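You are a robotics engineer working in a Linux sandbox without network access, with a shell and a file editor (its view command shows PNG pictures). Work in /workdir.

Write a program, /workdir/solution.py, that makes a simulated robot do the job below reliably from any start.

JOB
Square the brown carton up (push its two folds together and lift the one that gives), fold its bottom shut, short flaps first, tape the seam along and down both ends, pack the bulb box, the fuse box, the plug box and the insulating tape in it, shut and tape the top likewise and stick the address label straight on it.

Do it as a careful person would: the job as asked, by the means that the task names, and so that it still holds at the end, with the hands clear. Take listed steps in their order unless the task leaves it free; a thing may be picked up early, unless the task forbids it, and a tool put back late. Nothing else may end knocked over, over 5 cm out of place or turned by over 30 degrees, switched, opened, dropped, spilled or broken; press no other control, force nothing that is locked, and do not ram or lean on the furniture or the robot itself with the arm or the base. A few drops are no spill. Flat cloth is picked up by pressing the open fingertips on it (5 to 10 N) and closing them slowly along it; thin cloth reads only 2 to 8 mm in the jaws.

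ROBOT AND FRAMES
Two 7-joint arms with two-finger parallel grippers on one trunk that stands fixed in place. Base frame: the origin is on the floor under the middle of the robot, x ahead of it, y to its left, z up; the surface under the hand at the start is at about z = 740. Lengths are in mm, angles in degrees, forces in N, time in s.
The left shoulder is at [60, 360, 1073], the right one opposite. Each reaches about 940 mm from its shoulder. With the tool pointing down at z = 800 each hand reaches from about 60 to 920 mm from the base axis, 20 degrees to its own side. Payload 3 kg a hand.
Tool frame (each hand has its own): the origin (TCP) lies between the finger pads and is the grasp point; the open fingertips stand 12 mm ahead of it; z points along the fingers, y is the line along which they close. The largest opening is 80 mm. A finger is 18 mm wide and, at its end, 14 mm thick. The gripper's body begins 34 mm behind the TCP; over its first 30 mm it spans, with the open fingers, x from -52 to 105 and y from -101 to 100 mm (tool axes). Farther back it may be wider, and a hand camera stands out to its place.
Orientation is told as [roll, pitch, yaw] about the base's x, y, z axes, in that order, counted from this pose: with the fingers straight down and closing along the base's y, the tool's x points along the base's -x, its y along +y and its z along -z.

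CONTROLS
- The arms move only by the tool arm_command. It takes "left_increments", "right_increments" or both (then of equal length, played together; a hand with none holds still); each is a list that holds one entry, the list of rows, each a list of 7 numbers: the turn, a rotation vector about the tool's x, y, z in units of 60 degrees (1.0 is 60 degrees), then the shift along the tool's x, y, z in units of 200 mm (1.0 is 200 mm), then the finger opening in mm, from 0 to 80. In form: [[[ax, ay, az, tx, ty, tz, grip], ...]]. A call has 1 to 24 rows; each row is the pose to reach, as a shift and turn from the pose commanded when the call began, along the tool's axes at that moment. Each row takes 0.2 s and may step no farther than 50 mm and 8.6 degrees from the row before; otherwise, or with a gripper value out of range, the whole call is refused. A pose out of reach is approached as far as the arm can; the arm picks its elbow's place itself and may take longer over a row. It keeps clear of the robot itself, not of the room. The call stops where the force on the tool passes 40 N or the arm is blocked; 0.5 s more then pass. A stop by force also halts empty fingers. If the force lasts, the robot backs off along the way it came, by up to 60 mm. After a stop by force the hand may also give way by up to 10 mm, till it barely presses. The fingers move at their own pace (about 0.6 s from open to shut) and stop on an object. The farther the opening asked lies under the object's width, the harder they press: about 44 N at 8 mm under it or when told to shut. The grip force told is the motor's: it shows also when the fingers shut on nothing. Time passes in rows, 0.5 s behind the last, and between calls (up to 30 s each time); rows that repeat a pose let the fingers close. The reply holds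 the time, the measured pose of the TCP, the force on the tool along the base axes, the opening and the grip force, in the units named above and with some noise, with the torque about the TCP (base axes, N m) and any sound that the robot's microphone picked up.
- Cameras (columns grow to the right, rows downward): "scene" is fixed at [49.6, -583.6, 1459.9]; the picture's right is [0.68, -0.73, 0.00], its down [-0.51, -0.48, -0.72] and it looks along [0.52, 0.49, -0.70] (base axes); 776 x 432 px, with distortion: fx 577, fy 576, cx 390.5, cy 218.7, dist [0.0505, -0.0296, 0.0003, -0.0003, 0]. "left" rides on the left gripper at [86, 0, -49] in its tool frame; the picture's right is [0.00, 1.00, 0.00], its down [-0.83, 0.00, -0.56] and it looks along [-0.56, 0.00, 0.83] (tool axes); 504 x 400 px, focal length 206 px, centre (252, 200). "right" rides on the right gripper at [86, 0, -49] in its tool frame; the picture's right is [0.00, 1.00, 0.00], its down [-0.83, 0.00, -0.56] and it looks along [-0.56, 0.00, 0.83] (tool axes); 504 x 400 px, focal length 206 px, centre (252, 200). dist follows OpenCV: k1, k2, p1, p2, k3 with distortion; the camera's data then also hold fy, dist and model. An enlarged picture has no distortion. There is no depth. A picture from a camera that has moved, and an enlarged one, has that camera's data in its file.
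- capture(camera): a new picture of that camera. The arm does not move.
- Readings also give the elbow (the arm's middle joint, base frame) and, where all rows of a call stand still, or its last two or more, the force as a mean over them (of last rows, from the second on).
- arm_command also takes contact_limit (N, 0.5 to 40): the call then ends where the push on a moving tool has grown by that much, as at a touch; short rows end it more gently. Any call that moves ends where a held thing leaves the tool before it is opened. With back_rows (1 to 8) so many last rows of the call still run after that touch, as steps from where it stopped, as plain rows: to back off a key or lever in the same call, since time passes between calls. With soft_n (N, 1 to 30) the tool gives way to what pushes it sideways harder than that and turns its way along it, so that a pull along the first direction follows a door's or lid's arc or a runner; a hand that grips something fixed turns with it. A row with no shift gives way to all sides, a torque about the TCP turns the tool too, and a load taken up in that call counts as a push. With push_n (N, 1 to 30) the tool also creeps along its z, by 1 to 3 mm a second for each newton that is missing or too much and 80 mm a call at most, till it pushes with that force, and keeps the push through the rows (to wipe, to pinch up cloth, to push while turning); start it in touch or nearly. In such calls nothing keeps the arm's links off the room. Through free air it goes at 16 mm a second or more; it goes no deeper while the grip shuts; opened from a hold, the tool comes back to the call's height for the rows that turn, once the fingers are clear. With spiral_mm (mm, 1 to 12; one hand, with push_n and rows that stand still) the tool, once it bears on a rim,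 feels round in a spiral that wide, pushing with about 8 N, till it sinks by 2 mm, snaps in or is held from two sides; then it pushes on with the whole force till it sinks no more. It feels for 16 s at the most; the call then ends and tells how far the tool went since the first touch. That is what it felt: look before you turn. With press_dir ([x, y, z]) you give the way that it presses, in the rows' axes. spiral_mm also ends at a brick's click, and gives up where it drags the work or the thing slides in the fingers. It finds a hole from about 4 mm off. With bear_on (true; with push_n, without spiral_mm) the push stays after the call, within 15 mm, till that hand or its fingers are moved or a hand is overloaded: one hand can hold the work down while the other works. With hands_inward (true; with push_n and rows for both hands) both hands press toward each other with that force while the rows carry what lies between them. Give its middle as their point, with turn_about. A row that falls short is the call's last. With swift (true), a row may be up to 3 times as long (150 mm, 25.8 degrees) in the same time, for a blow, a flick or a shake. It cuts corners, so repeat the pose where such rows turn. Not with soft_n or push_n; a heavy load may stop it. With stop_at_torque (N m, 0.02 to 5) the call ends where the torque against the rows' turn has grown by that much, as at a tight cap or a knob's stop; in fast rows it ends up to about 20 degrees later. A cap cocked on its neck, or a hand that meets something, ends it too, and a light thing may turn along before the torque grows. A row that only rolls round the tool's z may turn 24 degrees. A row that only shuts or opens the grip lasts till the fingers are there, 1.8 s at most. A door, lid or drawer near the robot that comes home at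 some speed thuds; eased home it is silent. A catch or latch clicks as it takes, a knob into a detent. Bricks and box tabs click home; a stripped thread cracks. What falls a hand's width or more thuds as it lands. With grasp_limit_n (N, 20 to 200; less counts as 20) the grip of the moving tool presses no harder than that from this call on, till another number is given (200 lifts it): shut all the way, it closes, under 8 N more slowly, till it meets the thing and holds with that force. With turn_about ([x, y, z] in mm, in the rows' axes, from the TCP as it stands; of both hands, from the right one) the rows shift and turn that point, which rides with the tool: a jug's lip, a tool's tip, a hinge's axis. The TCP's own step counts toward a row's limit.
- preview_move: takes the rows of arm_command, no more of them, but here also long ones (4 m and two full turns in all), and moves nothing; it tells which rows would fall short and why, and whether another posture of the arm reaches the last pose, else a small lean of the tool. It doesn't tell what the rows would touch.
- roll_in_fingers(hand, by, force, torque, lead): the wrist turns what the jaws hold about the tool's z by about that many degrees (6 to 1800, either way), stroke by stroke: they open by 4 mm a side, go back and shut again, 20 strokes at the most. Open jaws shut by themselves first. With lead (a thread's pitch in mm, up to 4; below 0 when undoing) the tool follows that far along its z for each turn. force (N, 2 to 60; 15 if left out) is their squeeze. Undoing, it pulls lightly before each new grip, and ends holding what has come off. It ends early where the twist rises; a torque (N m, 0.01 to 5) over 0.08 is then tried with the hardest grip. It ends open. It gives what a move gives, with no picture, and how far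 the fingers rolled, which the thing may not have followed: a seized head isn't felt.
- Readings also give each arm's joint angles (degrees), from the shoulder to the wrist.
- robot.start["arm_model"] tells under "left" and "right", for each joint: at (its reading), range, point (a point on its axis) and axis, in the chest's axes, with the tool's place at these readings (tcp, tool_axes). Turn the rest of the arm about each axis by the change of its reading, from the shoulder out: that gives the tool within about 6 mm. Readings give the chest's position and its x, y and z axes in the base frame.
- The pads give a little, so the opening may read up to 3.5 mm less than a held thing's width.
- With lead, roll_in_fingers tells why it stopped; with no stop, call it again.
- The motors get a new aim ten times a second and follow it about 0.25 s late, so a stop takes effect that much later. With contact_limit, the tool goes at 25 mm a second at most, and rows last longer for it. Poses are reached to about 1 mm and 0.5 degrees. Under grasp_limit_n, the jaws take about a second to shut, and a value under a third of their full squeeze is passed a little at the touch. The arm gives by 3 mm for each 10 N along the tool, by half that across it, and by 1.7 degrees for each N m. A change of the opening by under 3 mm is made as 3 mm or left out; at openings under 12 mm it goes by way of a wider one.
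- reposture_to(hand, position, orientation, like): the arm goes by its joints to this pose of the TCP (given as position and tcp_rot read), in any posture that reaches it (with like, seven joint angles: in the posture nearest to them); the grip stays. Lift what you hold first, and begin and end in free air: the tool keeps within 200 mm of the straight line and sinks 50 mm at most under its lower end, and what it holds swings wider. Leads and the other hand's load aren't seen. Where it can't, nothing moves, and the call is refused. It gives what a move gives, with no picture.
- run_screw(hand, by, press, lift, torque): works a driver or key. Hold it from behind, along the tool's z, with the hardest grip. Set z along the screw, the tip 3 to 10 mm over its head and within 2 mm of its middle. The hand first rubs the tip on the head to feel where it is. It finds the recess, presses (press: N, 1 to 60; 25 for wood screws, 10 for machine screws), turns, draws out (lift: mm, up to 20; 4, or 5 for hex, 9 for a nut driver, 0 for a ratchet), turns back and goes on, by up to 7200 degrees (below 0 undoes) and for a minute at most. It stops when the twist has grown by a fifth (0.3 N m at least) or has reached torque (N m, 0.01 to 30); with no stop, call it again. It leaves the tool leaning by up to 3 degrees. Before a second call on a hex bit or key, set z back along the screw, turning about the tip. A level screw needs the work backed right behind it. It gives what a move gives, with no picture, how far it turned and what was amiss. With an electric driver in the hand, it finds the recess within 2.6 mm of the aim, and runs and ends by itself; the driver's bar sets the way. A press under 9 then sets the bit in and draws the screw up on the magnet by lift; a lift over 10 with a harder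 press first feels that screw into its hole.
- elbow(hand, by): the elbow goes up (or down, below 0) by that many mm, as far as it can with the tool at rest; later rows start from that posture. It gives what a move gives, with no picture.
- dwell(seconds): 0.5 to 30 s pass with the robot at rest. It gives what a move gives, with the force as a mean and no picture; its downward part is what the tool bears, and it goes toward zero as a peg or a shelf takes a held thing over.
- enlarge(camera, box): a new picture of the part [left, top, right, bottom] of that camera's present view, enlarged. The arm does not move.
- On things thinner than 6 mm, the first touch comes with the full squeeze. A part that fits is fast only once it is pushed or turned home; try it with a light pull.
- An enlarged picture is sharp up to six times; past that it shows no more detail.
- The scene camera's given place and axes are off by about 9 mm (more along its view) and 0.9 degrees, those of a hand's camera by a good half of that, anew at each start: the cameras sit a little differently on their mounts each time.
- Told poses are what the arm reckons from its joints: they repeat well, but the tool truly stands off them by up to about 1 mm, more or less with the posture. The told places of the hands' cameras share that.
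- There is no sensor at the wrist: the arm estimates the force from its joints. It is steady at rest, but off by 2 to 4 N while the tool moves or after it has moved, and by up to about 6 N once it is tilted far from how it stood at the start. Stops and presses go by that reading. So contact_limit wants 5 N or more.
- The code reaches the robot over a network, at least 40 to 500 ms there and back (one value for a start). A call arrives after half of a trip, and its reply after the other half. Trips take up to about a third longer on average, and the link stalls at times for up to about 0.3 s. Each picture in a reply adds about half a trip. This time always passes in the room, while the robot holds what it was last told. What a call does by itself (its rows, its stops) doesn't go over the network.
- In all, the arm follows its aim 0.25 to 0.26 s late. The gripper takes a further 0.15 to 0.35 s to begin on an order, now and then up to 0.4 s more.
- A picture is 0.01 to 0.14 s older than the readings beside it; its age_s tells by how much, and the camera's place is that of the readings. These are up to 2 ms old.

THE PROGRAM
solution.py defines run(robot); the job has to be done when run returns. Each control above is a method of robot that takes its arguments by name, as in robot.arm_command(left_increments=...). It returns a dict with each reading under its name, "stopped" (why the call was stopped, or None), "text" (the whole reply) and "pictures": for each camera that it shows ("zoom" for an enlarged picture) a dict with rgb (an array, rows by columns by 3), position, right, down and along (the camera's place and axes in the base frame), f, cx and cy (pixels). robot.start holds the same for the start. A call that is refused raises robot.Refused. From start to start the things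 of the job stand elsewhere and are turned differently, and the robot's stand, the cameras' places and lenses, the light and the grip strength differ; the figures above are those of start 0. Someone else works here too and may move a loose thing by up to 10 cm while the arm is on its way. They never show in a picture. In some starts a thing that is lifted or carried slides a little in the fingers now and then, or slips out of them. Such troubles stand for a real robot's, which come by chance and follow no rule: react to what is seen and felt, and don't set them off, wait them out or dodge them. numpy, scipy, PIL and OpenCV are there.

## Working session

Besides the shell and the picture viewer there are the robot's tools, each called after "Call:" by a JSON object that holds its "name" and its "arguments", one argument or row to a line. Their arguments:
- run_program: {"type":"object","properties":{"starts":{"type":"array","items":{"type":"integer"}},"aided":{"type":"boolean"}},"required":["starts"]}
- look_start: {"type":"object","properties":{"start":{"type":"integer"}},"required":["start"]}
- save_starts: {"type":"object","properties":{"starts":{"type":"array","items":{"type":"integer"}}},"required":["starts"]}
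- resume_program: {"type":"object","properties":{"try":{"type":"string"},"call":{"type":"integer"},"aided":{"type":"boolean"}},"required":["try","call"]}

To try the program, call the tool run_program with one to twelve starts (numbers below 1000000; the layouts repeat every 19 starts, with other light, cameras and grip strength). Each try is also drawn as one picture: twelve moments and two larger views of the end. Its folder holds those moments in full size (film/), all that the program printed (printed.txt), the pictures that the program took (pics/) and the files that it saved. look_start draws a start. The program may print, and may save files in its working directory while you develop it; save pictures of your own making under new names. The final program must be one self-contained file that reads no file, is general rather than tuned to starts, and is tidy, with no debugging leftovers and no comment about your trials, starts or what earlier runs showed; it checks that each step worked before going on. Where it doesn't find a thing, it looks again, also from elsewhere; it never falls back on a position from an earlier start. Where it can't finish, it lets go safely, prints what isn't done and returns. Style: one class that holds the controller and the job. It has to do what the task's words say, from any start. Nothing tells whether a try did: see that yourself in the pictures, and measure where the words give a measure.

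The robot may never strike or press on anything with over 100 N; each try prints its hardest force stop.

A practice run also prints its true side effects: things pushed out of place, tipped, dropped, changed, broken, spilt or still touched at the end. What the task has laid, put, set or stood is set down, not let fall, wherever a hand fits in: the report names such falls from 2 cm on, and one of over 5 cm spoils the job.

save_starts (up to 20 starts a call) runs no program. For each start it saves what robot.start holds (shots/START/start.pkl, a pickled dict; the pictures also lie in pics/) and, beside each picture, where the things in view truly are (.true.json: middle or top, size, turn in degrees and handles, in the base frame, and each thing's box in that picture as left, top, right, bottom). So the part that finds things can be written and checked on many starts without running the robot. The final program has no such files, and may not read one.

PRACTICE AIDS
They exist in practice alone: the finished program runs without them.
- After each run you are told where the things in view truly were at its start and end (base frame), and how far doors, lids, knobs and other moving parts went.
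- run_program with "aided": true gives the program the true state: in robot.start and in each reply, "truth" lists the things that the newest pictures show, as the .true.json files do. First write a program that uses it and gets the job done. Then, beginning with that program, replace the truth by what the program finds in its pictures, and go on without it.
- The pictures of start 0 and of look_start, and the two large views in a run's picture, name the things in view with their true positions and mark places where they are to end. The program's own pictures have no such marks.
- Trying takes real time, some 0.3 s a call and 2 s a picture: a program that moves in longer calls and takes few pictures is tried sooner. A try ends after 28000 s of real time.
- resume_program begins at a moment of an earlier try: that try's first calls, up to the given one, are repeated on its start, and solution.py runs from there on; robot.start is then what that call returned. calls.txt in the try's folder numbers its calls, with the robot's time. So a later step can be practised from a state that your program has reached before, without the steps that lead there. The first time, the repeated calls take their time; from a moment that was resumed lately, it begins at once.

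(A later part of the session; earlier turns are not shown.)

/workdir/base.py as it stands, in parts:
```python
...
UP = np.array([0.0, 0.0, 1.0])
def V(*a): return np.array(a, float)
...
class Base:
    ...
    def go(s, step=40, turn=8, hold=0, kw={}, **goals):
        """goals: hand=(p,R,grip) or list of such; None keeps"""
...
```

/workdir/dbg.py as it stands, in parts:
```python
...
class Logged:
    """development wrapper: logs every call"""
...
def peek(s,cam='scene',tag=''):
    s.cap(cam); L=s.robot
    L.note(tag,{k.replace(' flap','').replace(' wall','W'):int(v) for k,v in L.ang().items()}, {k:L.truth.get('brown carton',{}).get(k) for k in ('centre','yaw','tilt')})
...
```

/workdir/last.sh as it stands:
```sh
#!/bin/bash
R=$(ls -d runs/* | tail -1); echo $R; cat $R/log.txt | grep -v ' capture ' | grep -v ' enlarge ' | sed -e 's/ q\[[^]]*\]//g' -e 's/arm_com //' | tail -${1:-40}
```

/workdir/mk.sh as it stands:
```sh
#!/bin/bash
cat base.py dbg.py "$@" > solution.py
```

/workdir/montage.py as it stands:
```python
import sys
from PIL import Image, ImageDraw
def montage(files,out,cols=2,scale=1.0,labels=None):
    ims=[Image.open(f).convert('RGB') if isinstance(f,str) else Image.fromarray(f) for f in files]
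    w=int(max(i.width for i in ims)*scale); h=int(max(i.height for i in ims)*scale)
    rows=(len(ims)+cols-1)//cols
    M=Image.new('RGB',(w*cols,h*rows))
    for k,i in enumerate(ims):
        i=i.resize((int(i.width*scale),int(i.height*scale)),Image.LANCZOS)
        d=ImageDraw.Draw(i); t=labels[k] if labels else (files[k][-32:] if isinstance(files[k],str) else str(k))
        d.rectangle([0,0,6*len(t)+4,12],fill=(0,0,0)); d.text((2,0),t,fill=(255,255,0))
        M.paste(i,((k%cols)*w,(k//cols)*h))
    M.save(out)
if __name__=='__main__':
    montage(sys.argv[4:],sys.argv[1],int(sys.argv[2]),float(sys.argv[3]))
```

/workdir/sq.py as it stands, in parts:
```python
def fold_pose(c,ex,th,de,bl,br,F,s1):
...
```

```bash
cd /workdir; ./last.sh 38 | grep -e '#' -e dwell -e '>>' | sed -e "s/'[a-z]* \(top\|bottom\)': -\?0,\? \?//g" -e 's/ T\[[^]]*\]//g' -e 's/ w40.. g.//g' -e "s/'backW': [0-9]*, //"
```

```text
#  {'rightW': 53, 'leftW': 53, } {'centre': [444.0, -321.0, 758.0], 'yaw': -83.0, 'tilt': 9}
#  {'rightW': 53, 'leftW': 54, } {'centre': [444.0, -321.0, 742.0], 'yaw': -83.0, 'tilt': 0}
13 t32.5  stopped in row 14 (right hand): the force on the tool passed its limit at 41 N (the readings are from after the stop); the commanded pose is now the measured one |l [437.7 -235.1 886.9] [-0.3 -39.6 -83.0] F[0.3 2.3 0.3] |r [463.6 -479.0 897.8] [0.1 0.8 96.6] F[0.3 -0.9 1.2] >>stops so far: 1, the hardest at 41 N / stopped in row 14 (right hand): the force on the tool passed its limit at 41 N (the readings are from after the stop); the commanded pose is now the measured one
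14 dwell t63.1 {'seconds': 30}  |l [437.8 -234.6 886.5] [-0.3 -39.6 -82.9] F[0.5 2.0 0.1] |r [463.6 -479.1 897.7] [0.1 0.7 96.5] F[0.4 -0.2 1.1] >>stops so far: 1, the hardest at 41 N
15 dwell t93.8 {'seconds': 30}  |l [437.8 -234.6 886.5] [-0.3 -39.6 -82.9] F[0.4 2.0 0.1] |r [463.6 -479.1 897.7] [0.1 0.7 96.5] F[0.4 -0.2 1.1] >>stops so far: 1, the hardest at 41 N
16 t97.0   |l [430.3 -197.4 780.3] [0.2 -39.8 -83.2] F[1.3 1.2 1.1] |r [472.8 -545.4 854.3] [0.2 -0.1 97.0] F[-0.3 -0.7 2.2] >>stops so far: 1, the hardest at 41 N
#  {'rightW': 53, 'leftW': 48, } {'centre': [442.0, -303.0, 742.0], 'yaw': -83.0, 'tilt': 0}
18 t100.6   |l [435.7 -245.9 884.4] [0.2 -39.7 -83.1] F[1.1 1.0 -1.3] |r [463.5 -465.9 895.7] [0.2 0.0 97.0] F[0.4 -2.1 0.3] >>stops so far: 1, the hardest at 41 N
19 t102.4   |l [439.7 -273.3 909.0] [0.0 -49.9 -82.8] F[0.0 1.5 -0.2] |r [460.1 -440.8 896.3] [-0.3 -12.0 97.0] F[-1.6 -1.3 2.4] >>stops so far: 1, the hardest at 41 N
#  {'rightW': 48, 'leftW': 48, } {'centre': [442.0, -303.0, 742.0], 'yaw': -83.0, 'tilt': 0}
21 t104.5   |l [435.9 -245.7 884.6] [0.0 -39.9 -82.9] F[1.2 1.1 0.5] |r [463.6 -466.3 896.6] [0.0 -0.2 96.9] F[-1.1 0.4 1.0] >>stops so far: 1, the hardest at 41 N
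22 t107.7   |l [430.0 -197.7 780.8] [0.0 -39.9 -82.9] F[1.5 0.7 1.2] |r [473.0 -545.8 853.7] [0.0 -0.2 96.9] F[-1.0 -1.2 2.0] >>stops so far: 1, the hardest at 41 N
#  {'rightW': 48, 'leftW': 48, } {'centre': [442.0, -303.0, 742.0], 'yaw': -83.0, 'tilt': 0}
24 t111.3   |l [436.1 -245.5 884.1] [0.0 -39.8 -82.9] F[0.2 2.2 -1.0] |r [463.1 -465.8 895.8] [0.0 -0.1 96.9] F[0.1 -0.3 1.1] >>stops so far: 1, the hardest at 41 N
25 t113.1   |l [439.3 -272.7 908.3] [0.0 -50.0 -83.0] F[1.3 1.9 0.4] |r [460.0 -441.0 896.3] [-0.3 -11.9 96.9] F[-2.2 0.2 0.5] >>stops so far: 1, the hardest at 41 N
26 dwell t143.8 {'seconds': 30}  |l [439.4 -272.5 908.0] [0.0 -50.0 -82.9] F[1.6 1.8 0.3] |r [460.4 -440.8 896.3] [-0.3 -11.8 96.8] F[-1.5 0.4 0.7] >>stops so far: 1, the hardest at 41 N
27 t145.7   |l [436.5 -245.6 884.2] [0.0 -39.8 -83.0] F[1.1 1.8 1.0] |r [463.3 -466.0 895.9] [0.2 -0.1 96.8] F[-1.1 -0.2 2.1] >>stops so far: 1, the hardest at 41 N
28 t148.9   |l [429.7 -197.3 780.4] [0.0 -39.8 -83.0] F[1.8 1.2 0.9] |r [473.2 -546.1 854.0] [-0.1 -0.1 96.9] F[0.1 -0.7 1.8] >>stops so far: 1, the hardest at 41 N
#  {'rightW': 48, 'leftW': 47, } {'centre': [442.0, -303.0, 742.0], 'yaw': -83.0, 'tilt': 0}
30 t152.6   |l [436.3 -245.9 884.2] [0.0 -39.7 -83.0] F[0.9 1.7 -0.7] |r [463.2 -466.2 896.0] [-0.2 0.0 96.9] F[-1.0 -0.9 2.0] >>stops so far: 1, the hardest at 41 N
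```

```bash
cd /workdir; cat > e2.py <<'E'
def run(robot):
    L=Logged(robot); s=Base(L)
    c=V(427,-180,740); a=np.radians(-83); ex=V(np.cos(a),np.sin(a),0)
    def seq(rows,step=8):
        P=[fold_pose(c,ex,*x) for x in rows]
        s.go(step=step,turn=4,left=[p[0] for p in P],right=[p[1] for p in P],hold=0)
    seq([(120,40,40,0,1,230),(130,45,45,5,1,230),(140,50,50,12,1,230)]); peek(s)
    L.dwell(seconds=20)
    seq([(130,45,45,5,1,230),(120,40,40,0,1,230),(110,35,40,0,0,230),(100,28,40,0,0,230),(90,20,40,0,0,230)]); peek(s)
    seq([(80,13,40,0,0,230)]); peek(s)
    s.go(step=5,right=(s.cmd['right'][0]+ex*20+UP*30,));peek(s)
    s.go(step=5,left=(s.cmd['left'][0]-UP*10,))
    s.go(step=5,left=(s.cmd['left'][0]-ex*30,));peek(s)
    s.go(step=25,left=(s.cmd['left'][0]-ex*50+UP*250,),right=(s.cmd['right'][0]+UP*100,))
    L.dwell(seconds=20)
    peek(s)
E
./mk.sh sq.py e2.py
```

```text
(no output)
```

Call:
{"name": "resume_program", "arguments": {
  "try": "runs/011_start15",
  "call": 7,
  "aided": true
}}

```text
start 15: the program ran to its end; ended at 77 s after 15 calls; force stops 0; side effects: none; picture: runs/013_start15/film.png
truly, at the start (base frame, mm): brown carton middle [427.0, -180.0, 742.0], turned -83.0 degrees; bulb box middle [330.0, 7.0, 760.0], turned -36.0 degrees; brown carton inside top [383.0, -186.0, 818.0], turned -83.0 degrees; fuse box middle [395.0, 105.0, 752.0], turned -99.0 degrees; plug box middle [560.0, 116.0, 760.0], turned -168.0 degrees; insulating tape middle [430.0, 17.0, 749.0], turned 88.0 degrees; address label middle [575.0, -6.0, 815.0], turned -111.0 degrees; label feeder middle [599.0, -15.0, 777.0], turned -111.0 degrees; brown carton back top flap middle [533.0, -319.0, 751.0], turned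 to 0.0 degrees (shut 90.0, open 0.0); brown carton back wall middle [445.0, -329.0, 751.0], turned to 178.0 degrees (shut 90.0, open 0.0); box file middle [813.0, 65.0, 890.0], turned -88.0 degrees; brown carton right top flap middle [533.0, -354.0, 744.0], turned to -0.0 degrees (shut 90.0, open 0.0); brown carton right wall middle [449.0, -364.0, 744.0], turned to 2.0 degrees (shut 90.0, open 0.0); brown carton back bottom flap middle [356.0, -340.0, 751.0], turned to 0.0 degrees (shut 90.0, open 0.0); brown carton right bottom flap middle [364.0, -374.0, 744.0], turned to -0.0 degrees (shut 90.0, open 0.0); brown carton front top flap middle [515.0, -170.0, 742.0], turned to 0.0 degrees (shut 90.0, open 0.0)
truly, at the end (base frame, mm): brown carton middle [442.0, -303.0, 742.0], turned -83.0 degrees; bulb box middle [330.0, 7.0, 760.0], turned -36.0 degrees; fuse box middle [395.0, 105.0, 752.0], turned -99.0 degrees; plug box middle [560.0, 116.0, 760.0], turned -168.0 degrees; insulating tape middle [430.0, 17.0, 749.0], turned 88.0 degrees; address label middle [575.0, -6.0, 815.0], turned -111.0 degrees; brown carton back wall middle [445.0, -328.0, 893.0], turned to 99.7 degrees (shut 90.0, open 0.0); brown carton right wall middle [457.0, -426.0, 817.0], turned to 80.3 degrees (shut 90.0, open 0.0); brown carton right top flap middle [541.0, -416.0, 817.0], turned to -0.0 degrees (shut 90.0, open 0.0); brown carton right bottom flap middle [372.0, -437.0, 817.0], turned to -0.0 degrees (shut 90.0, open 0.0); brown carton back top flap middle [533.0, -317.0, 893.0], turned to 0.1 degrees (shut 90.0, open 0.0); brown carton back bottom flap middle [356.0, -339.0, 893.0], turned to 0.1 degrees (shut 90.0, open 0.0); brown carton left wall middle [429.0, -204.0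, 818.0], turned to 80.3 degrees (shut 90.0, open 0.0); brown carton left top flap middle [514.0, -194.0, 818.0], turned to 0.0 degrees (shut 90.0, open 0.0); brown carton left bottom flap middle [345.0, -215.0, 818.0], turned to 0.0 degrees (shut 90.0, open 0.0); red tape gun middle [517.0, -577.0, 769.0], turned 11.0 degrees
truly, parts that move: brown carton back top flap turns from 90 (shut) to 0 (open) degrees: 0 at the start, 0 to 0.1 on the way, 0.1 at the end; brown carton back wall turns from 90 (shut) to 0 (open) degrees: 178 at the start, 45 to 178 on the way, 99.7 at the end; brown carton right top flap turns from 90 (shut) to 0 (open) degrees: -0 at the start, -0 to -0 on the way, -0 at the end; brown carton right wall turns from 90 (shut) to 0 (open) degrees: 2 at the start, 2 to 135 on the way, 80.3 at the end; brown carton back bottom flap turns from 90 (shut) to 0 (open) degrees: 0 at the start, 0 to 0.1 on the way, 0.1 at the end; brown carton right bottom flap turns from 90 (shut) to 0 (open) degrees: -0 at the start, -0 to -0 on the way, -0 at the end; brown carton front top flap turns from 90 (shut) to 0 (open) degrees: 0 at the start, 0 to 0 on the way, 0 at the end; brown carton left wall turns from 90 (shut) to 0 (open) degrees: 2 at the start, 2 to 135 on the way, 80.3 at the end
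```

```bash
cd /workdir; ./last.sh 38 | sed -e "s/'[a-z]* \(top\|bottom\)': -\?0,\? \?//g" -e 's/ T\[[^]]*\]//g' -e 's/ w40.. g.//g' -e "s/'backW': [0-9]*, //"
```

```text
runs/013_start15
1 t20.9   |l [437.0 -245.2 909.8] [0.1 -50.0 -83.0] F[-2.2 28.3 3.6] |r [458.5 -428.0 897.9] [-0.4 -11.6 97.1] F[2.8 -26.6 -0.4] w39.8 g0
#  {'leftW': 135, 'rightW': 135, } {'centre': [447.0, -330.0, 825.0], 'yaw': -83.0, 'tilt': 50}
3 dwell t41.8 {'seconds': 20}  |l [437.4 -245.2 909.4] [0.1 -50.0 -83.0] F[-1.1 27.6 2.2] |r [458.4 -427.9 897.1] [-0.4 -11.5 97.1] F[2.8 -27.0 -0.9]
4 t45.8   |l [427.0 -188.4 817.1] [-0.1 -40.3 -82.9] F[1.4 1.2 1.4] |r [462.5 -470.3 889.5] [0.0 0.1 97.3] F[0.8 -0.7 2.0]
#  {'leftW': 90, 'rightW': 90, } {'centre': [442.0, -306.0, 777.0], 'yaw': -83.0, 'tilt': 19}
6 t47.6   |l [426.5 -180.8 791.7] [-0.2 -40.3 -82.9] F[1.0 0.7 1.5] |r [463.8 -477.6 886.7] [0.0 0.1 97.2] F[0.5 0.7 1.3]
#  {'leftW': 81, 'rightW': 81, } {'centre': [442.0, -304.0, 764.0], 'yaw': -83.0, 'tilt': 11}
8 t50.0   |r [466.3 -497.7 916.5] [0.0 0.1 97.3] F[-0.7 -0.5 1.9]
#  {'leftW': 80, 'rightW': 80, } {'centre': [441.0, -301.0, 742.0], 'yaw': -83.0, 'tilt': 0}
10 t51.3   |l [426.1 -181.7 781.4] [-0.1 -40.2 -82.9] F[0.6 1.1 0.7]
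11 t53.1   |l [423.3 -151.3 781.4] [-0.1 -40.3 -82.9] F[1.5 -0.3 -0.3]
#  {'leftW': 80, 'rightW': 80, } {'centre': [442.0, -303.0, 742.0], 'yaw': -83.0, 'tilt': 0}
13 t56.1   |l [416.3 -101.1 1030.4] [-0.1 -40.1 -82.9] F[1.4 0.9 -0.9] |r [466.3 -497.8 1017.1] [0.0 0.1 97.3] F[-0.5 -0.4 0.4]
14 dwell t76.7 {'seconds': 20}  |l [416.2 -100.8 1031.5] [-0.1 -40.2 -82.9] F[0.8 0.7 -1.2] |r [466.1 -497.8 1016.9] [0.0 0.1 97.2] F[-0.8 -0.2 0.4]
#  {'leftW': 80, 'rightW': 80, } {'centre': [442.0, -303.0, 742.0], 'yaw': -83.0, 'tilt': 0}
```

```bash
cd /workdir && ls && cat base.py dbg.py sq.py && cat mk.sh last.sh show.py
```

```text
base.py
dbg.py
e1.py
e2.py
last.sh
lay.py
mk.sh
montage.py
pics
runs
shots
show.py
solution.py
sq.py
start0
v
import numpy as np
import cv2
from scipy.spatial.transform import Rotation as Rot

R0 = np.diag([-1.0, 1.0, -1.0])
UP = np.array([0.0, 0.0, 1.0])
def V(*a): return np.array(a, float)
def unit(v): 
    v=np.asarray(v,float); return v/np.linalg.norm(v)
def rpy(r=0, p=0, y=0):
    return Rot.from_euler('xyz', [r, p, y], degrees=True).as_matrix() @ R0
def to_rpy(R): return Rot.from_matrix(R @ R0).as_euler('xyz', degrees=True)
def rot(axis, deg): return Rot.from_rotvec(unit(axis)*np.radians(deg)).as_matrix()
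def frame(z, y):
    z=unit(z); y=np.asarray(y,float); y=unit(y-z*(y@z)); return np.column_stack([np.cross(y,z),y,z])
def frame_zx(z, x):
    z=unit(z); x=np.asarray(x,float); x=unit(x-z*(x@z)); return np.column_stack([x,np.cross(z,x),z])

class Base:
    def __init__(s, robot):
        s.robot=robot; s.last=robot.start
        s.cmd={h:s.pose(h) for h in ('left','right')}
        s.grip={h:min(80.,float(s.last[h+'_gripper_width'])) for h in ('left','right')}
    def pose(s,h):
        return V(*s.last[h+'_position']), rpy(*s.last[h+'_tcp_rot'])
    def say(s,tag=''):
        r=s.last
        print(tag,'t',r['time'],r['stopped'] or '', *[f"\n   {h[0]} {r[h+'_position']} {r[h+'_tcp_rot']} F{r[h+'_force']} T{r[h+'_torque']} w{r[h+'_gripper_width']} g{r[h+'_grip_force']} q{[int(x) for x in r[h+'_joint angles']]}" for h in ('left','right')])
    def send(s, paths, **kw):
        """paths: hand -> list of (p,R,grip), one per row"""
        n=max(len(p) for p in paths.values())
        paths={h:p+[p[-1]]*(n-len(p)) for h,p in paths.items()}
        for i in range(0,n,24):
            args={}
            for h,path in paths.items():
                p0,Ra=s.cmd[h]
                args[h+'_increments']=[[[*map(float,np.degrees(Rot.from_matrix(Ra.T@R).as_rotvec())/60),*map(float,Ra.T@(p-p0)/200),float(g)] for p,R,g in path[i:i+24]]]
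            s.last=s.robot.arm_command(**args,**kw)
            for h,path in paths.items():
                p,R,g=path[min(n,i+24)-1]
                s.cmd[h]=s.pose(h) if s.last['stopped'] else (p,R); s.grip[h]=g
            if s.last['stopped']: return False
        return True
    def go(s, step=40, turn=8, hold=0, kw={}, **goals):
        """goals: hand=(p,R,grip) or list of such; None keeps"""
        goals={h:(g if isinstance(g,list) else [g]) for h,g in goals.items()}
        K=max(len(g) for g in goals.values())
        cur={h:(*s.cmd[h],s.grip[h]) for h in goals}
        paths={h:[] for h in goals}
        for k in range(K):
            nxt={}; n=1
            for h,g in goals.items():
                w=g[min(k,len(g)-1)]; w=tuple(w)+(None,)*(3-len(w))
                nxt[h]=tuple(c if x is None else x for x,c in zip(w,cur[h]))
                d=np.linalg.norm(nxt[h][0]-cur[h][0]); a=np.degrees(Rot.from_matrix(cur[h][1].T@nxt[h][1]).magnitude())
                n=max(n,int(np.ceil(d/step)),int(np.ceil(a/turn)))
            for h in goals:
                rv=Rot.from_matrix(cur[h][1].T@nxt[h][1]).as_rotvec()
                for i in range(1,n+1):
                    t=i/n
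                    paths[h].append((cur[h][0]+t*(np.asarray(nxt[h][0],float)-cur[h][0]),cur[h][1]@Rot.from_rotvec(rv*t).as_matrix(),nxt[h][2]))
            cur=nxt
        for h in paths: paths[h]+= [paths[h][-1]]*hold
        return s.send(paths,**kw)
    def cap(s,c):
        s.last=s.robot.capture(camera=c); return s.last['pictures'][c]
    def zoom(s,c,box):
        return s.robot.enlarge(camera=c,box=box)['pictures']['zoom']

def project(pic,P):
    d=np.asarray(P,float)-pic['position']
    z=d@pic['along']; x=d@pic['right']/z; y=d@pic['down']/z
    if 'dist' in pic:
        k1,k2,p1,p2,k3=pic['dist'][:5]; r=x*x+y*y; k=1+r*(k1+r*(k2+r*k3))
        x,y=x*k+2*p1*x*y+p2*(r+2*x*x), y*k+p1*(r+2*y*y)+2*p2*x*y
    return np.stack([pic['cx']+pic['f']*x,pic['cy']+pic.get('fy',pic['f'])*y],-1)
import pickle, json
class Logged:
    """development wrapper: logs every call"""
    def __init__(s,robot):
        s._r=robot; s.start=robot.start; s.Refused=robot.Refused; s.f=open('log.txt','w'); s.n=0; s.truth={}; s.rec=[]
        s._t(robot.start)
    def _t(s,r):
        t=r.get('truth')
        if t:
            for x in (t['things'] if isinstance(t,dict) else t): s.truth[x['name'].replace('brown carton ','')]=x
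    def note(s,*a): print('#',*a,file=s.f,flush=True)
    def __getattr__(s,name):
        fn=getattr(s._r,name)
        def call(**kw):
            s.n+=1
            try: r=fn(**kw)
            except Exception as e:
                print(s.n,name,'EXC',e,file=s.f,flush=True); raise
            s._t(r)
            hs=[h for h in ('left','right') if h+'_increments' in kw or kw.get('hand')==h] or (['left','right'] if name=='dwell' else [])
            o={k:v for k,v in kw.items() if 'incr' not in k}
            line=f"{s.n} {name[:7]} t{r.get('time')} {o or ''} {r.get('stopped') or ''}"
            if name!='preview_move':
                for h in hs: line+=f" |{h[0]} {r[h+'_position']} {r[h+'_tcp_rot']} F{r[h+'_force']} T{r[h+'_torque']} w{r[h+'_gripper_width']} g{r[h+'_grip_force']:.0f} q{[int(x) for x in r[h+'_joint angles']]}".replace(', ',' ')
            extra=[l for l in r['text'].split('\n') if l and not l.startswith(('time','left_','right_','chest','left joints','right joints','truth'))]
            if extra and name not in('capture','enlarge'): line+=' >>'+' / '.join(extra)[:400]
            print(line,file=s.f,flush=True)
            return r
        return call
    def ang(s): return {k:v['now'] for k,v in s.truth.items() if 'now' in v}
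def carton_frame(L):
    t=L.truth['inside']; a=np.radians(t['yaw']); ex=V(np.cos(a),np.sin(a),0); ey=np.cross(UP,ex)
    c=V(*t['top'])+45*ey; c[2]=740
    return c,ex,ey
def peek(s,cam='scene',tag=''):
    s.cap(cam); L=s.robot
    L.note(tag,{k.replace(' flap','').replace(' wall','W'):int(v) for k,v in L.ang().items()}, {k:L.truth.get('brown carton',{}).get(k) for k in ('centre','yaw','tilt')})
def look(s,h,target,dist,az,el,half=50,safe=900,cap=False):
    a=np.radians(az); e=np.radians(el)
    along=V(np.cos(a)*np.cos(e),np.sin(a)*np.cos(e),-np.sin(e)); right=V(-np.sin(a),np.cos(a),0); down=np.cross(along,right)
    Rc=np.column_stack([right,down,along]); Tc=np.column_stack([[0,1,0],unit([-0.8269,0,-0.5623]),unit([-0.5623,0,0.8269])])
    R=Rc@Tc.T; p=target-dist*along-R@V(86,0,-49)
    q=s.cmd[h][0].copy(); q[2]=max(q[2],safe); q2=p.copy(); q2[2]=max(p[2],safe)
    s.go(**{h:[(q,None),(q2,R),(p,R)]})
    zoom_at(s,h,target,half)
def zoom_at(s,h,target,half):
    if h=='scene': pic=s.robot.start['pictures'].get('scene') or s.cap('scene')
    else:
        p,R=s.pose(h); pic=dict(position=p+R@V(86,0,-49),right=R@V(0,1,0),down=R@V(-.8269,0,-.5623),along=R@V(-.5623,0,.8269),f=206.2,cx=252,cy=200)
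    u=project(pic,target); r=half*pic['f']/((target-pic['position'])@pic['along'])
    W,H=pic['cx']*2,pic['cy']*2; k=W/H; r=min(r,H/2-3)
    u=np.clip(u,[r*k+1,r+1],[W-r*k-8,H-r-6])
    return s.zoom(h,[u[0]-r*k,u[1]-r,u[0]+r*k,u[1]+r])
def fold_pose(c,ex,th,de,bl,br,F,s1):
    a=np.radians(th-de); d=np.radians(de); r=np.radians(th)
    P1=c+ex*s1+UP*(3.2+0.5*np.sin(d)); P0=P1+220*(-ex*np.cos(d)+UP*np.sin(d)); P2=P1+150*(ex*np.cos(a)+UP*np.sin(a))
    out=[]
    for P,b,sg,e in ((P0,bl,1,9.5),(P2,br,-1,5)):
        b=np.radians(b); n=sg*ex*np.cos(b)+UP*np.sin(b); z=sg*ex*np.sin(b)-UP*np.cos(b)
        p=P-n*(8.7+3.3*min(1,np.sin(min(r,np.pi/2))*1.3))-z*e+unit(P2-P0)*sg*F/2.75
        out.append((p,frame_zx(z,-n),40))
    return out
def open_up(s,c,ex):
    l,r=fold_pose(c,ex,2,0,0,0,-16,110)
    s.go(left=(l[0]+UP*150,*l[1:]),right=(r[0]+UP*150,*r[1:]))
    s.go(step=25,left=l,right=(r[0]-UP*0,))
    l,r=fold_pose(c,ex,2,0,0,0,31,110)
    s.go(step=3,left=l,right=(r[0]-UP*0,))
    def seq(rows,step=8):
        P=[fold_pose(c,ex,*x) for x in rows]
        s.go(step=step,turn=4,left=[p[0] for p in P],right=[p[1] for p in P],hold=0)
    seq([(4,0,0,0,31,110),(7,0,0,0,28,110),(10,0,0,0,22,110),(15,1,0,0,14,110),(20,2,0,0,8,110)],4)
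    seq([(30,5,3,0,5,120),(40,8,6,0,3,135),(50,12,10,0,2,150),(60,17,14,0,2,165),(70,22,18,0,2,180),(80,27,22,0,1,195),(90,32,26,0,1,210)])
    seq([(100,35,30,0,1,225),(110,38,35,0,1,240),(120,40,40,0,1,250)])
    return seq
#!/bin/bash
cat base.py dbg.py "$@" > solution.py
#!/bin/bash
R=$(ls -d runs/* | tail -1); echo $R; cat $R/log.txt | grep -v ' capture ' | grep -v ' enlarge ' | sed -e 's/ q\[[^]]*\]//g' -e 's/arm_com //' | tail -${1:-40}
import sys,glob,numpy as np
from PIL import Image
from montage import montage
# usage: show.py pattern cols scale gamma [slice] [run]
R=sorted(glob.glob('runs/*'))[-1] if len(sys.argv)<7 else glob.glob('runs/%s*'%sys.argv[6])[0]
f=sorted(glob.glob(R+'/'+sys.argv[1]))
if len(sys.argv)>5: f=eval('f[%s]'%sys.argv[5]) if ':' in sys.argv[5] else [f[i] for i in eval('[%s]'%sys.argv[5])]
g=float(sys.argv[4])
montage([(255*(np.array(Image.open(x).convert('RGB'))/255)**g).astype('uint8') for x in f],'v/a.png',int(sys.argv[2]),float(sys.argv[3]),[x.split('/')[-1] for x in f])
```

```bash
cd /workdir && ls runs && cat runs/013*/calls.txt && cat e2.py && python3 -c "
import json
d=json.load(open('shots/15/pics/000_scene.true.json'))
print(json.dumps(d)[:6000])"
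```

```text
002_start5
003_start5
004_start5
005_start5
006_start18
007_start18
008_start18
009_start18
010_start18
011_start15
012_start15
013_start15
1 3.3 s arm_command
2 5.2 s arm_command
3 7.0 s arm_command
4 10.0 s arm_command
5 15.4 s arm_command
6 16.3 s arm_command
7 18.5 s arm_command
8 20.9 s arm_command
9 21.1 s capture
10 41.8 s dwell
11 45.8 s arm_command
12 46.1 s capture
13 47.6 s arm_command
14 47.7 s capture
15 50.0 s arm_command
16 50.2 s capture
17 51.3 s arm_command
18 53.1 s arm_command
19 53.2 s capture
20 56.1 s arm_command
21 76.7 s dwell
22 76.9 s capture
def run(robot):
    L=Logged(robot); s=Base(L)
    c=V(427,-180,740); a=np.radians(-83); ex=V(np.cos(a),np.sin(a),0)
    def seq(rows,step=8):
        P=[fold_pose(c,ex,*x) for x in rows]
        s.go(step=step,turn=4,left=[p[0] for p in P],right=[p[1] for p in P],hold=0)
    seq([(120,40,40,0,1,230),(130,45,45,5,1,230),(140,50,50,12,1,230)]); peek(s)
    L.dwell(seconds=20)
    seq([(130,45,45,5,1,230),(120,40,40,0,1,230),(110,35,40,0,0,230),(100,28,40,0,0,230),(90,20,40,0,0,230)]); peek(s)
    seq([(80,13,40,0,0,230)]); peek(s)
    s.go(step=5,right=(s.cmd['right'][0]+ex*20+UP*30,));peek(s)
    s.go(step=5,left=(s.cmd['left'][0]-UP*10,))
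    s.go(step=5,left=(s.cmd['left'][0]-ex*30,));peek(s)
    s.go(step=25,left=(s.cmd['left'][0]-ex*50+UP*250,),right=(s.cmd['right'][0]+UP*100,))
    L.dwell(seconds=20)
    peek(s)
{"time_s": 0.0, "things": [{"name": "brown carton", "centre": [427.0, -180.0, 742.0], "size": [220.0, 101.0, 4.0], "yaw": -83.0, "tilt": 0, "foot_top_z": [740.0, 743.0]}, {"name": "bulb box", "centre": [330.0, 7.0, 760.0], "size": [85.0, 40.0, 40.0], "yaw": -36.0, "tilt": 0, "foot_top_z": [740.0, 780.0], "box": [284, 161, 325, 189]}, {"name": "brown carton inside", "top": [383.0, -186.0, 818.0], "size": [208.0, 138.0], "yaw": -83.0}, {"name": "fuse box", "centre": [395.0, 105.0, 752.0], "size": [66.0, 42.0, 24.0], "yaw": -99.0, "tilt": 0, "foot_top_z": [740.0, 764.0], "box": [307, 131, 329, 158]}, {"name": "plug box", "centre": [560.0, 116.0, 760.0], "size": [60.0, 52.0, 40.0], "yaw": -168.0, "tilt": 0, "foot_top_z": [740.0, 780.0], "box": [361, 108, 390, 138]}, {"name": "insulating tape", "centre": [430.0, 17.0, 749.0], "size": [54.0, 53.0, 19.0], "yaw": 88.0, "tilt": 0, "foot_top_z": [740.0, 759.0], "box": [332, 154, 354, 174]}, {"name": "address label", "centre": [575.0, -6.0, 815.0], "size": [76.0, 114.0, 0.0], "yaw": -111.0, "tilt": 0, "foot_top_z": [814.0, 816.0], "box": [377, 122, 417, 144]}, {"name": "label feeder", "centre": [599.0, -15.0, 777.0], "size": [120.0, 118.0, 75.0], "yaw": -111.0, "tilt": 0, "foot_top_z": [740.0, 815.0], "box": [386, 118, 437, 172]}, {"name": "brown carton back top flap", "centre": [533.0, -319.0, 751.0], "handles": [[562.0, -315.0, 751.0]], "moves": "turns", "axis": [-0.12, 0.99, 0.0], "pivot": [495.0, -323.0, 751.0], "now": 0.0, "shut_open": [90.0, 0.0], "box": [403, 210, 487, 293]}, {"name": "brown carton back wall", "centre": [445.0, -329.0, 751.0], "moves":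 "turns", "axis": [-0.99, -0.12, 0.0], "pivot": [458.0, -438.0, 749.0], "now": 178.0, "shut_open": [90.0, 0.0], "box": [362, 222, 458, 317]}, {"name": "box file", "centre": [813.0, 65.0, 890.0], "size": [60.0, 240.0, 300.0], "yaw": -88.0, "tilt": 0, "foot_top_z": [740.0, 1040.0], "box": [465, -1, 535, 118]}, {"name": "brown carton right top flap", "centre": [533.0, -354.0, 744.0], "handles": [[563.0, -350.0, 744.0]], "moves": "turns", "axis": [0.12, -0.99, 0.03], "pivot": [495.0, -359.0, 744.0], "now": -0.0, "shut_open": [90.0, 0.0], "box": [458, 279, 485, 293]}, {"name": "brown carton right wall", "centre": [449.0, -364.0, 744.0], "moves": "turns", "axis": [-0.99, -0.12, 0.0], "pivot": [440.0, -290.0, 743.0], "now": 2.0, "shut_open": [90.0, 0.0], "box": [418, 296, 456, 317]}, {"name": "brown carton back bottom flap", "centre": [356.0, -340.0, 751.0], "handles": [[331.0, -379.0, 751.0]], "moves": "turns", "axis": [0.12, -0.99, 0.0], "pivot": [394.0, -335.0, 751.0], "now": 0.0, "shut_open": [90.0, 0.0], "box": [332, 242, 415, 333]}, {"name": "brown carton right bottom flap", "centre": [364.0, -374.0, 744.0], "handles": [[332.0, -354.0, 744.0]], "moves": "turns", "axis": [-0.12, 0.99, -0.03], "pivot": [402.0, -370.0, 744.0], "now": -0.0, "shut_open": [90.0, 0.0], "box": [383, 316, 415, 333]}, {"name": "brown carton front top flap", "centre": [515.0, -170.0, 742.0], "handles": [[545.0, -166.0, 742.0]], "moves": "turns", "axis": [0.12, -0.99, 0.0], "pivot": [477.0, -174.0, 742.0], "now": 0.0, "shut_open": [90.0, 0.0], "box": [396, 173, 428, 223]}]}
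```

View /workdir/start0/pics/000_scene.png

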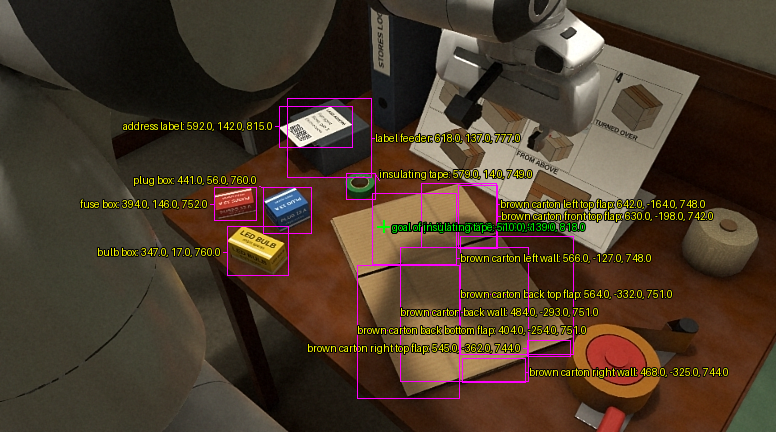

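```bash
cd /workdir && ls runs/013*/ runs/013*/film runs/013*/pics; cat runs/013*/log.txt | cut -c1-400; cat lay.py; ls v
```

```text
runs/013_start15/:
calls.txt
film
film.png
log.txt
pics
printed.txt
solution.py

runs/013_start15/film:
00_0s.png
01_5s.png
02_15s.png
03_21s.png
04_21s.png
05_42s.png
06_48s.png
07_50s.png
08_53s.png
09_77s.png
10_77s.png
11_77s.png

runs/013_start15/pics:
013_scene.json
013_scene.png
017_scene.json
017_scene.png
019_scene.json
019_scene.png
021_scene.json
021_scene.png
024_scene.json
024_scene.png
028_scene.json
028_scene.png
1 arm_com t20.9   |l [437.0 -245.2 909.8] [0.1 -50.0 -83.0] F[-2.2 28.3 3.6] T[0.02 0.05 -0.38] w40.0 g0 q[12 47 45 115 -12 -11 -33] |r [458.5 -428.0 897.9] [-0.4 -11.6 97.1] F[2.8 -26.6 -0.4] T[-0.29 -0.15 -0.04] w39.8 g0 q[6 -4 -18 152 16 36 -123]
2 capture tNone {'camera': 'scene'} 
#  {'leftW': 135, 'rightW': 135, 'left top': 0, 'left bottom': 0, 'backW': 45, 'right top': 0, 'right bottom': 0, 'back top': 0, 'back bottom': 0} {'centre': [447.0, -330.0, 825.0], 'yaw': -83.0, 'tilt': 50}
3 dwell t41.8 {'seconds': 20}  |l [437.4 -245.2 909.4] [0.1 -50.0 -83.0] F[-1.1 27.6 2.2] T[0.04 0.03 -0.33] w40.0 g0 q[12 47 45 115 -12 -11 -33] |r [458.4 -427.9 897.1] [-0.4 -11.5 97.1] F[2.8 -27.0 -0.9] T[-0.33 -0.19 0.02] w40.0 g0 q[6 -4 -18 152 16 36 -123]
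4 arm_com t45.8   |l [427.0 -188.4 817.1] [-0.1 -40.3 -82.9] F[1.4 1.2 1.4] T[0.22 0.04 0.04] w40.0 g0 q[16 47 35 120 -12 -12 -34] |r [462.5 -470.3 889.5] [0.0 0.1 97.3] F[0.8 -0.7 2.0] T[0.04 0.23 -0.02] w40.0 g0 q[2 -2 -17 153 -1 29 -111]
5 capture tNone {'camera': 'scene'} 
#  {'leftW': 90, 'rightW': 90, 'left top': 0, 'left bottom': 0, 'backW': 90, 'right top': 0, 'right bottom': 0, 'back top': 0, 'back bottom': 0} {'centre': [442.0, -306.0, 777.0], 'yaw': -83.0, 'tilt': 19}
6 arm_com t47.6   |l [426.5 -180.8 791.7] [-0.2 -40.3 -82.9] F[1.0 0.7 1.5] T[0.25 -0.05 0.05] w40.0 g0 q[17 50 34 120 -13 -14 -35] |r [463.8 -477.6 886.7] [0.0 0.1 97.2] F[0.5 0.7 1.3] T[-0.12 0.3 -0.08] w40.0 g0 q[2 -1 -18 152 -1 28 -112]
7 capture tNone {'camera': 'scene'} 
#  {'leftW': 81, 'rightW': 81, 'left top': 0, 'left bottom': 0, 'backW': 98, 'right top': 0, 'right bottom': 0, 'back top': 0, 'back bottom': 0} {'centre': [442.0, -304.0, 764.0], 'yaw': -83.0, 'tilt': 11}
8 arm_com t50.0   |r [466.3 -497.7 916.5] [0.0 0.1 97.3] F[-0.7 -0.5 1.9] T[-0.05 0.18 -0.26] w40.0 g0 q[0 -4 -19 150 -3 34 -113]
9 capture tNone {'camera': 'scene'} 
#  {'leftW': 80, 'rightW': 80, 'left top': 0, 'left bottom': 0, 'backW': 99, 'right top': 0, 'right bottom': 0, 'back top': 0, 'back bottom': 0, 'front top': 0, 'front bottom': 0} {'centre': [441.0, -301.0, 742.0], 'yaw': -83.0, 'tilt': 0}
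10 arm_com t51.3   |l [426.1 -181.7 781.4] [-0.1 -40.2 -82.9] F[0.6 1.1 0.7] T[0.13 -0.04 0.04] w40.0 g0 q[17 52 33 119 -13 -15 -35]
11 arm_com t53.1   |l [423.3 -151.3 781.4] [-0.1 -40.3 -82.9] F[1.5 -0.3 -0.3] T[0.12 -0.02 0.06] w40.0 g0 q[13 50 34 124 -15 -17 -35]
12 capture tNone {'camera': 'scene'} 
#  {'leftW': 80, 'rightW': 80, 'left top': 0, 'left bottom': 0, 'backW': 99, 'right top': 0, 'right bottom': 0, 'back top': 0, 'back bottom': 0, 'front top': 0, 'front bottom': 0} {'centre': [442.0, -303.0, 742.0], 'yaw': -83.0, 'tilt': 0}
13 arm_com t56.1   |l [416.3 -101.1 1030.4] [-0.1 -40.1 -82.9] F[1.4 0.9 -0.9] T[-0.09 0.04 0.02] w40.0 g0 q[-39 27 88 138 -12 8 -30] |r [466.3 -497.8 1017.1] [0.0 0.1 97.3] F[-0.5 -0.4 0.4] T[0.1 0.09 -0.13] w40.0 g0 q[2 -17 -20 145 -8 51 -109]
14 dwell t76.7 {'seconds': 20}  |l [416.2 -100.8 1031.5] [-0.1 -40.2 -82.9] F[0.8 0.7 -1.2] T[-0.09 0.07 0.05] w40.0 g0 q[-39 27 88 138 -12 8 -30] |r [466.1 -497.8 1016.9] [0.0 0.1 97.2] F[-0.8 -0.2 0.4] T[0.09 0.05 -0.12] w40.0 g0 q[2 -17 -20 145 -8 51 -109]
15 capture tNone {'camera': 'scene'} 
#  {'leftW': 80, 'rightW': 80, 'left top': 0, 'left bottom': 0, 'backW': 99, 'right top': 0, 'right bottom': 0, 'back top': 0, 'back bottom': 0, 'front top': 0, 'front bottom': 0} {'centre': [442.0, -303.0, 742.0], 'yaw': -83.0, 'tilt': 0}
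import json,pickle,numpy as np,cv2
from base import project
from montage import montage
ims=[]
for s in range(19):
    d=pickle.load(open(f'shots/{s}/start.pkl','rb'))
    X,Y=np.meshgrid(np.arange(1000,180,-3.),np.arange(420,-720,-3.),indexing='ij')
    P=np.stack([X,Y,X*0+745],-1); out=np.zeros(X.shape+(3,),np.uint8)
    for c in ['scene']:
        p=d['pictures'][c]; u=project(p,P).astype('float32')
        out=cv2.remap(p['rgb'],u[...,0],u[...,1],cv2.INTER_LINEAR)
    m=out.sum(-1)==0
    p=d['pictures']['right']; u=project(p,P).astype('float32'); o2=cv2.remap(p['rgb'],u[...,0],u[...,1],cv2.INTER_LINEAR); out[m]=o2[m]
    out=(255*(out/255)**0.7).astype('uint8').copy()
    for x in range(200,1001,100): cv2.line(out,(0,int((1000-x)/3)),(6,int((1000-x)/3)),(255,255,0))
    cv2.line(out,(0,int(500/3)),(380,int(500/3)),(0,255,255)); cv2.line(out,(140,0),(140,300),(0,255,255))
    ims.append(out)
montage(ims,'v/a.png',5,1)
a.png
b.png
c.png
```

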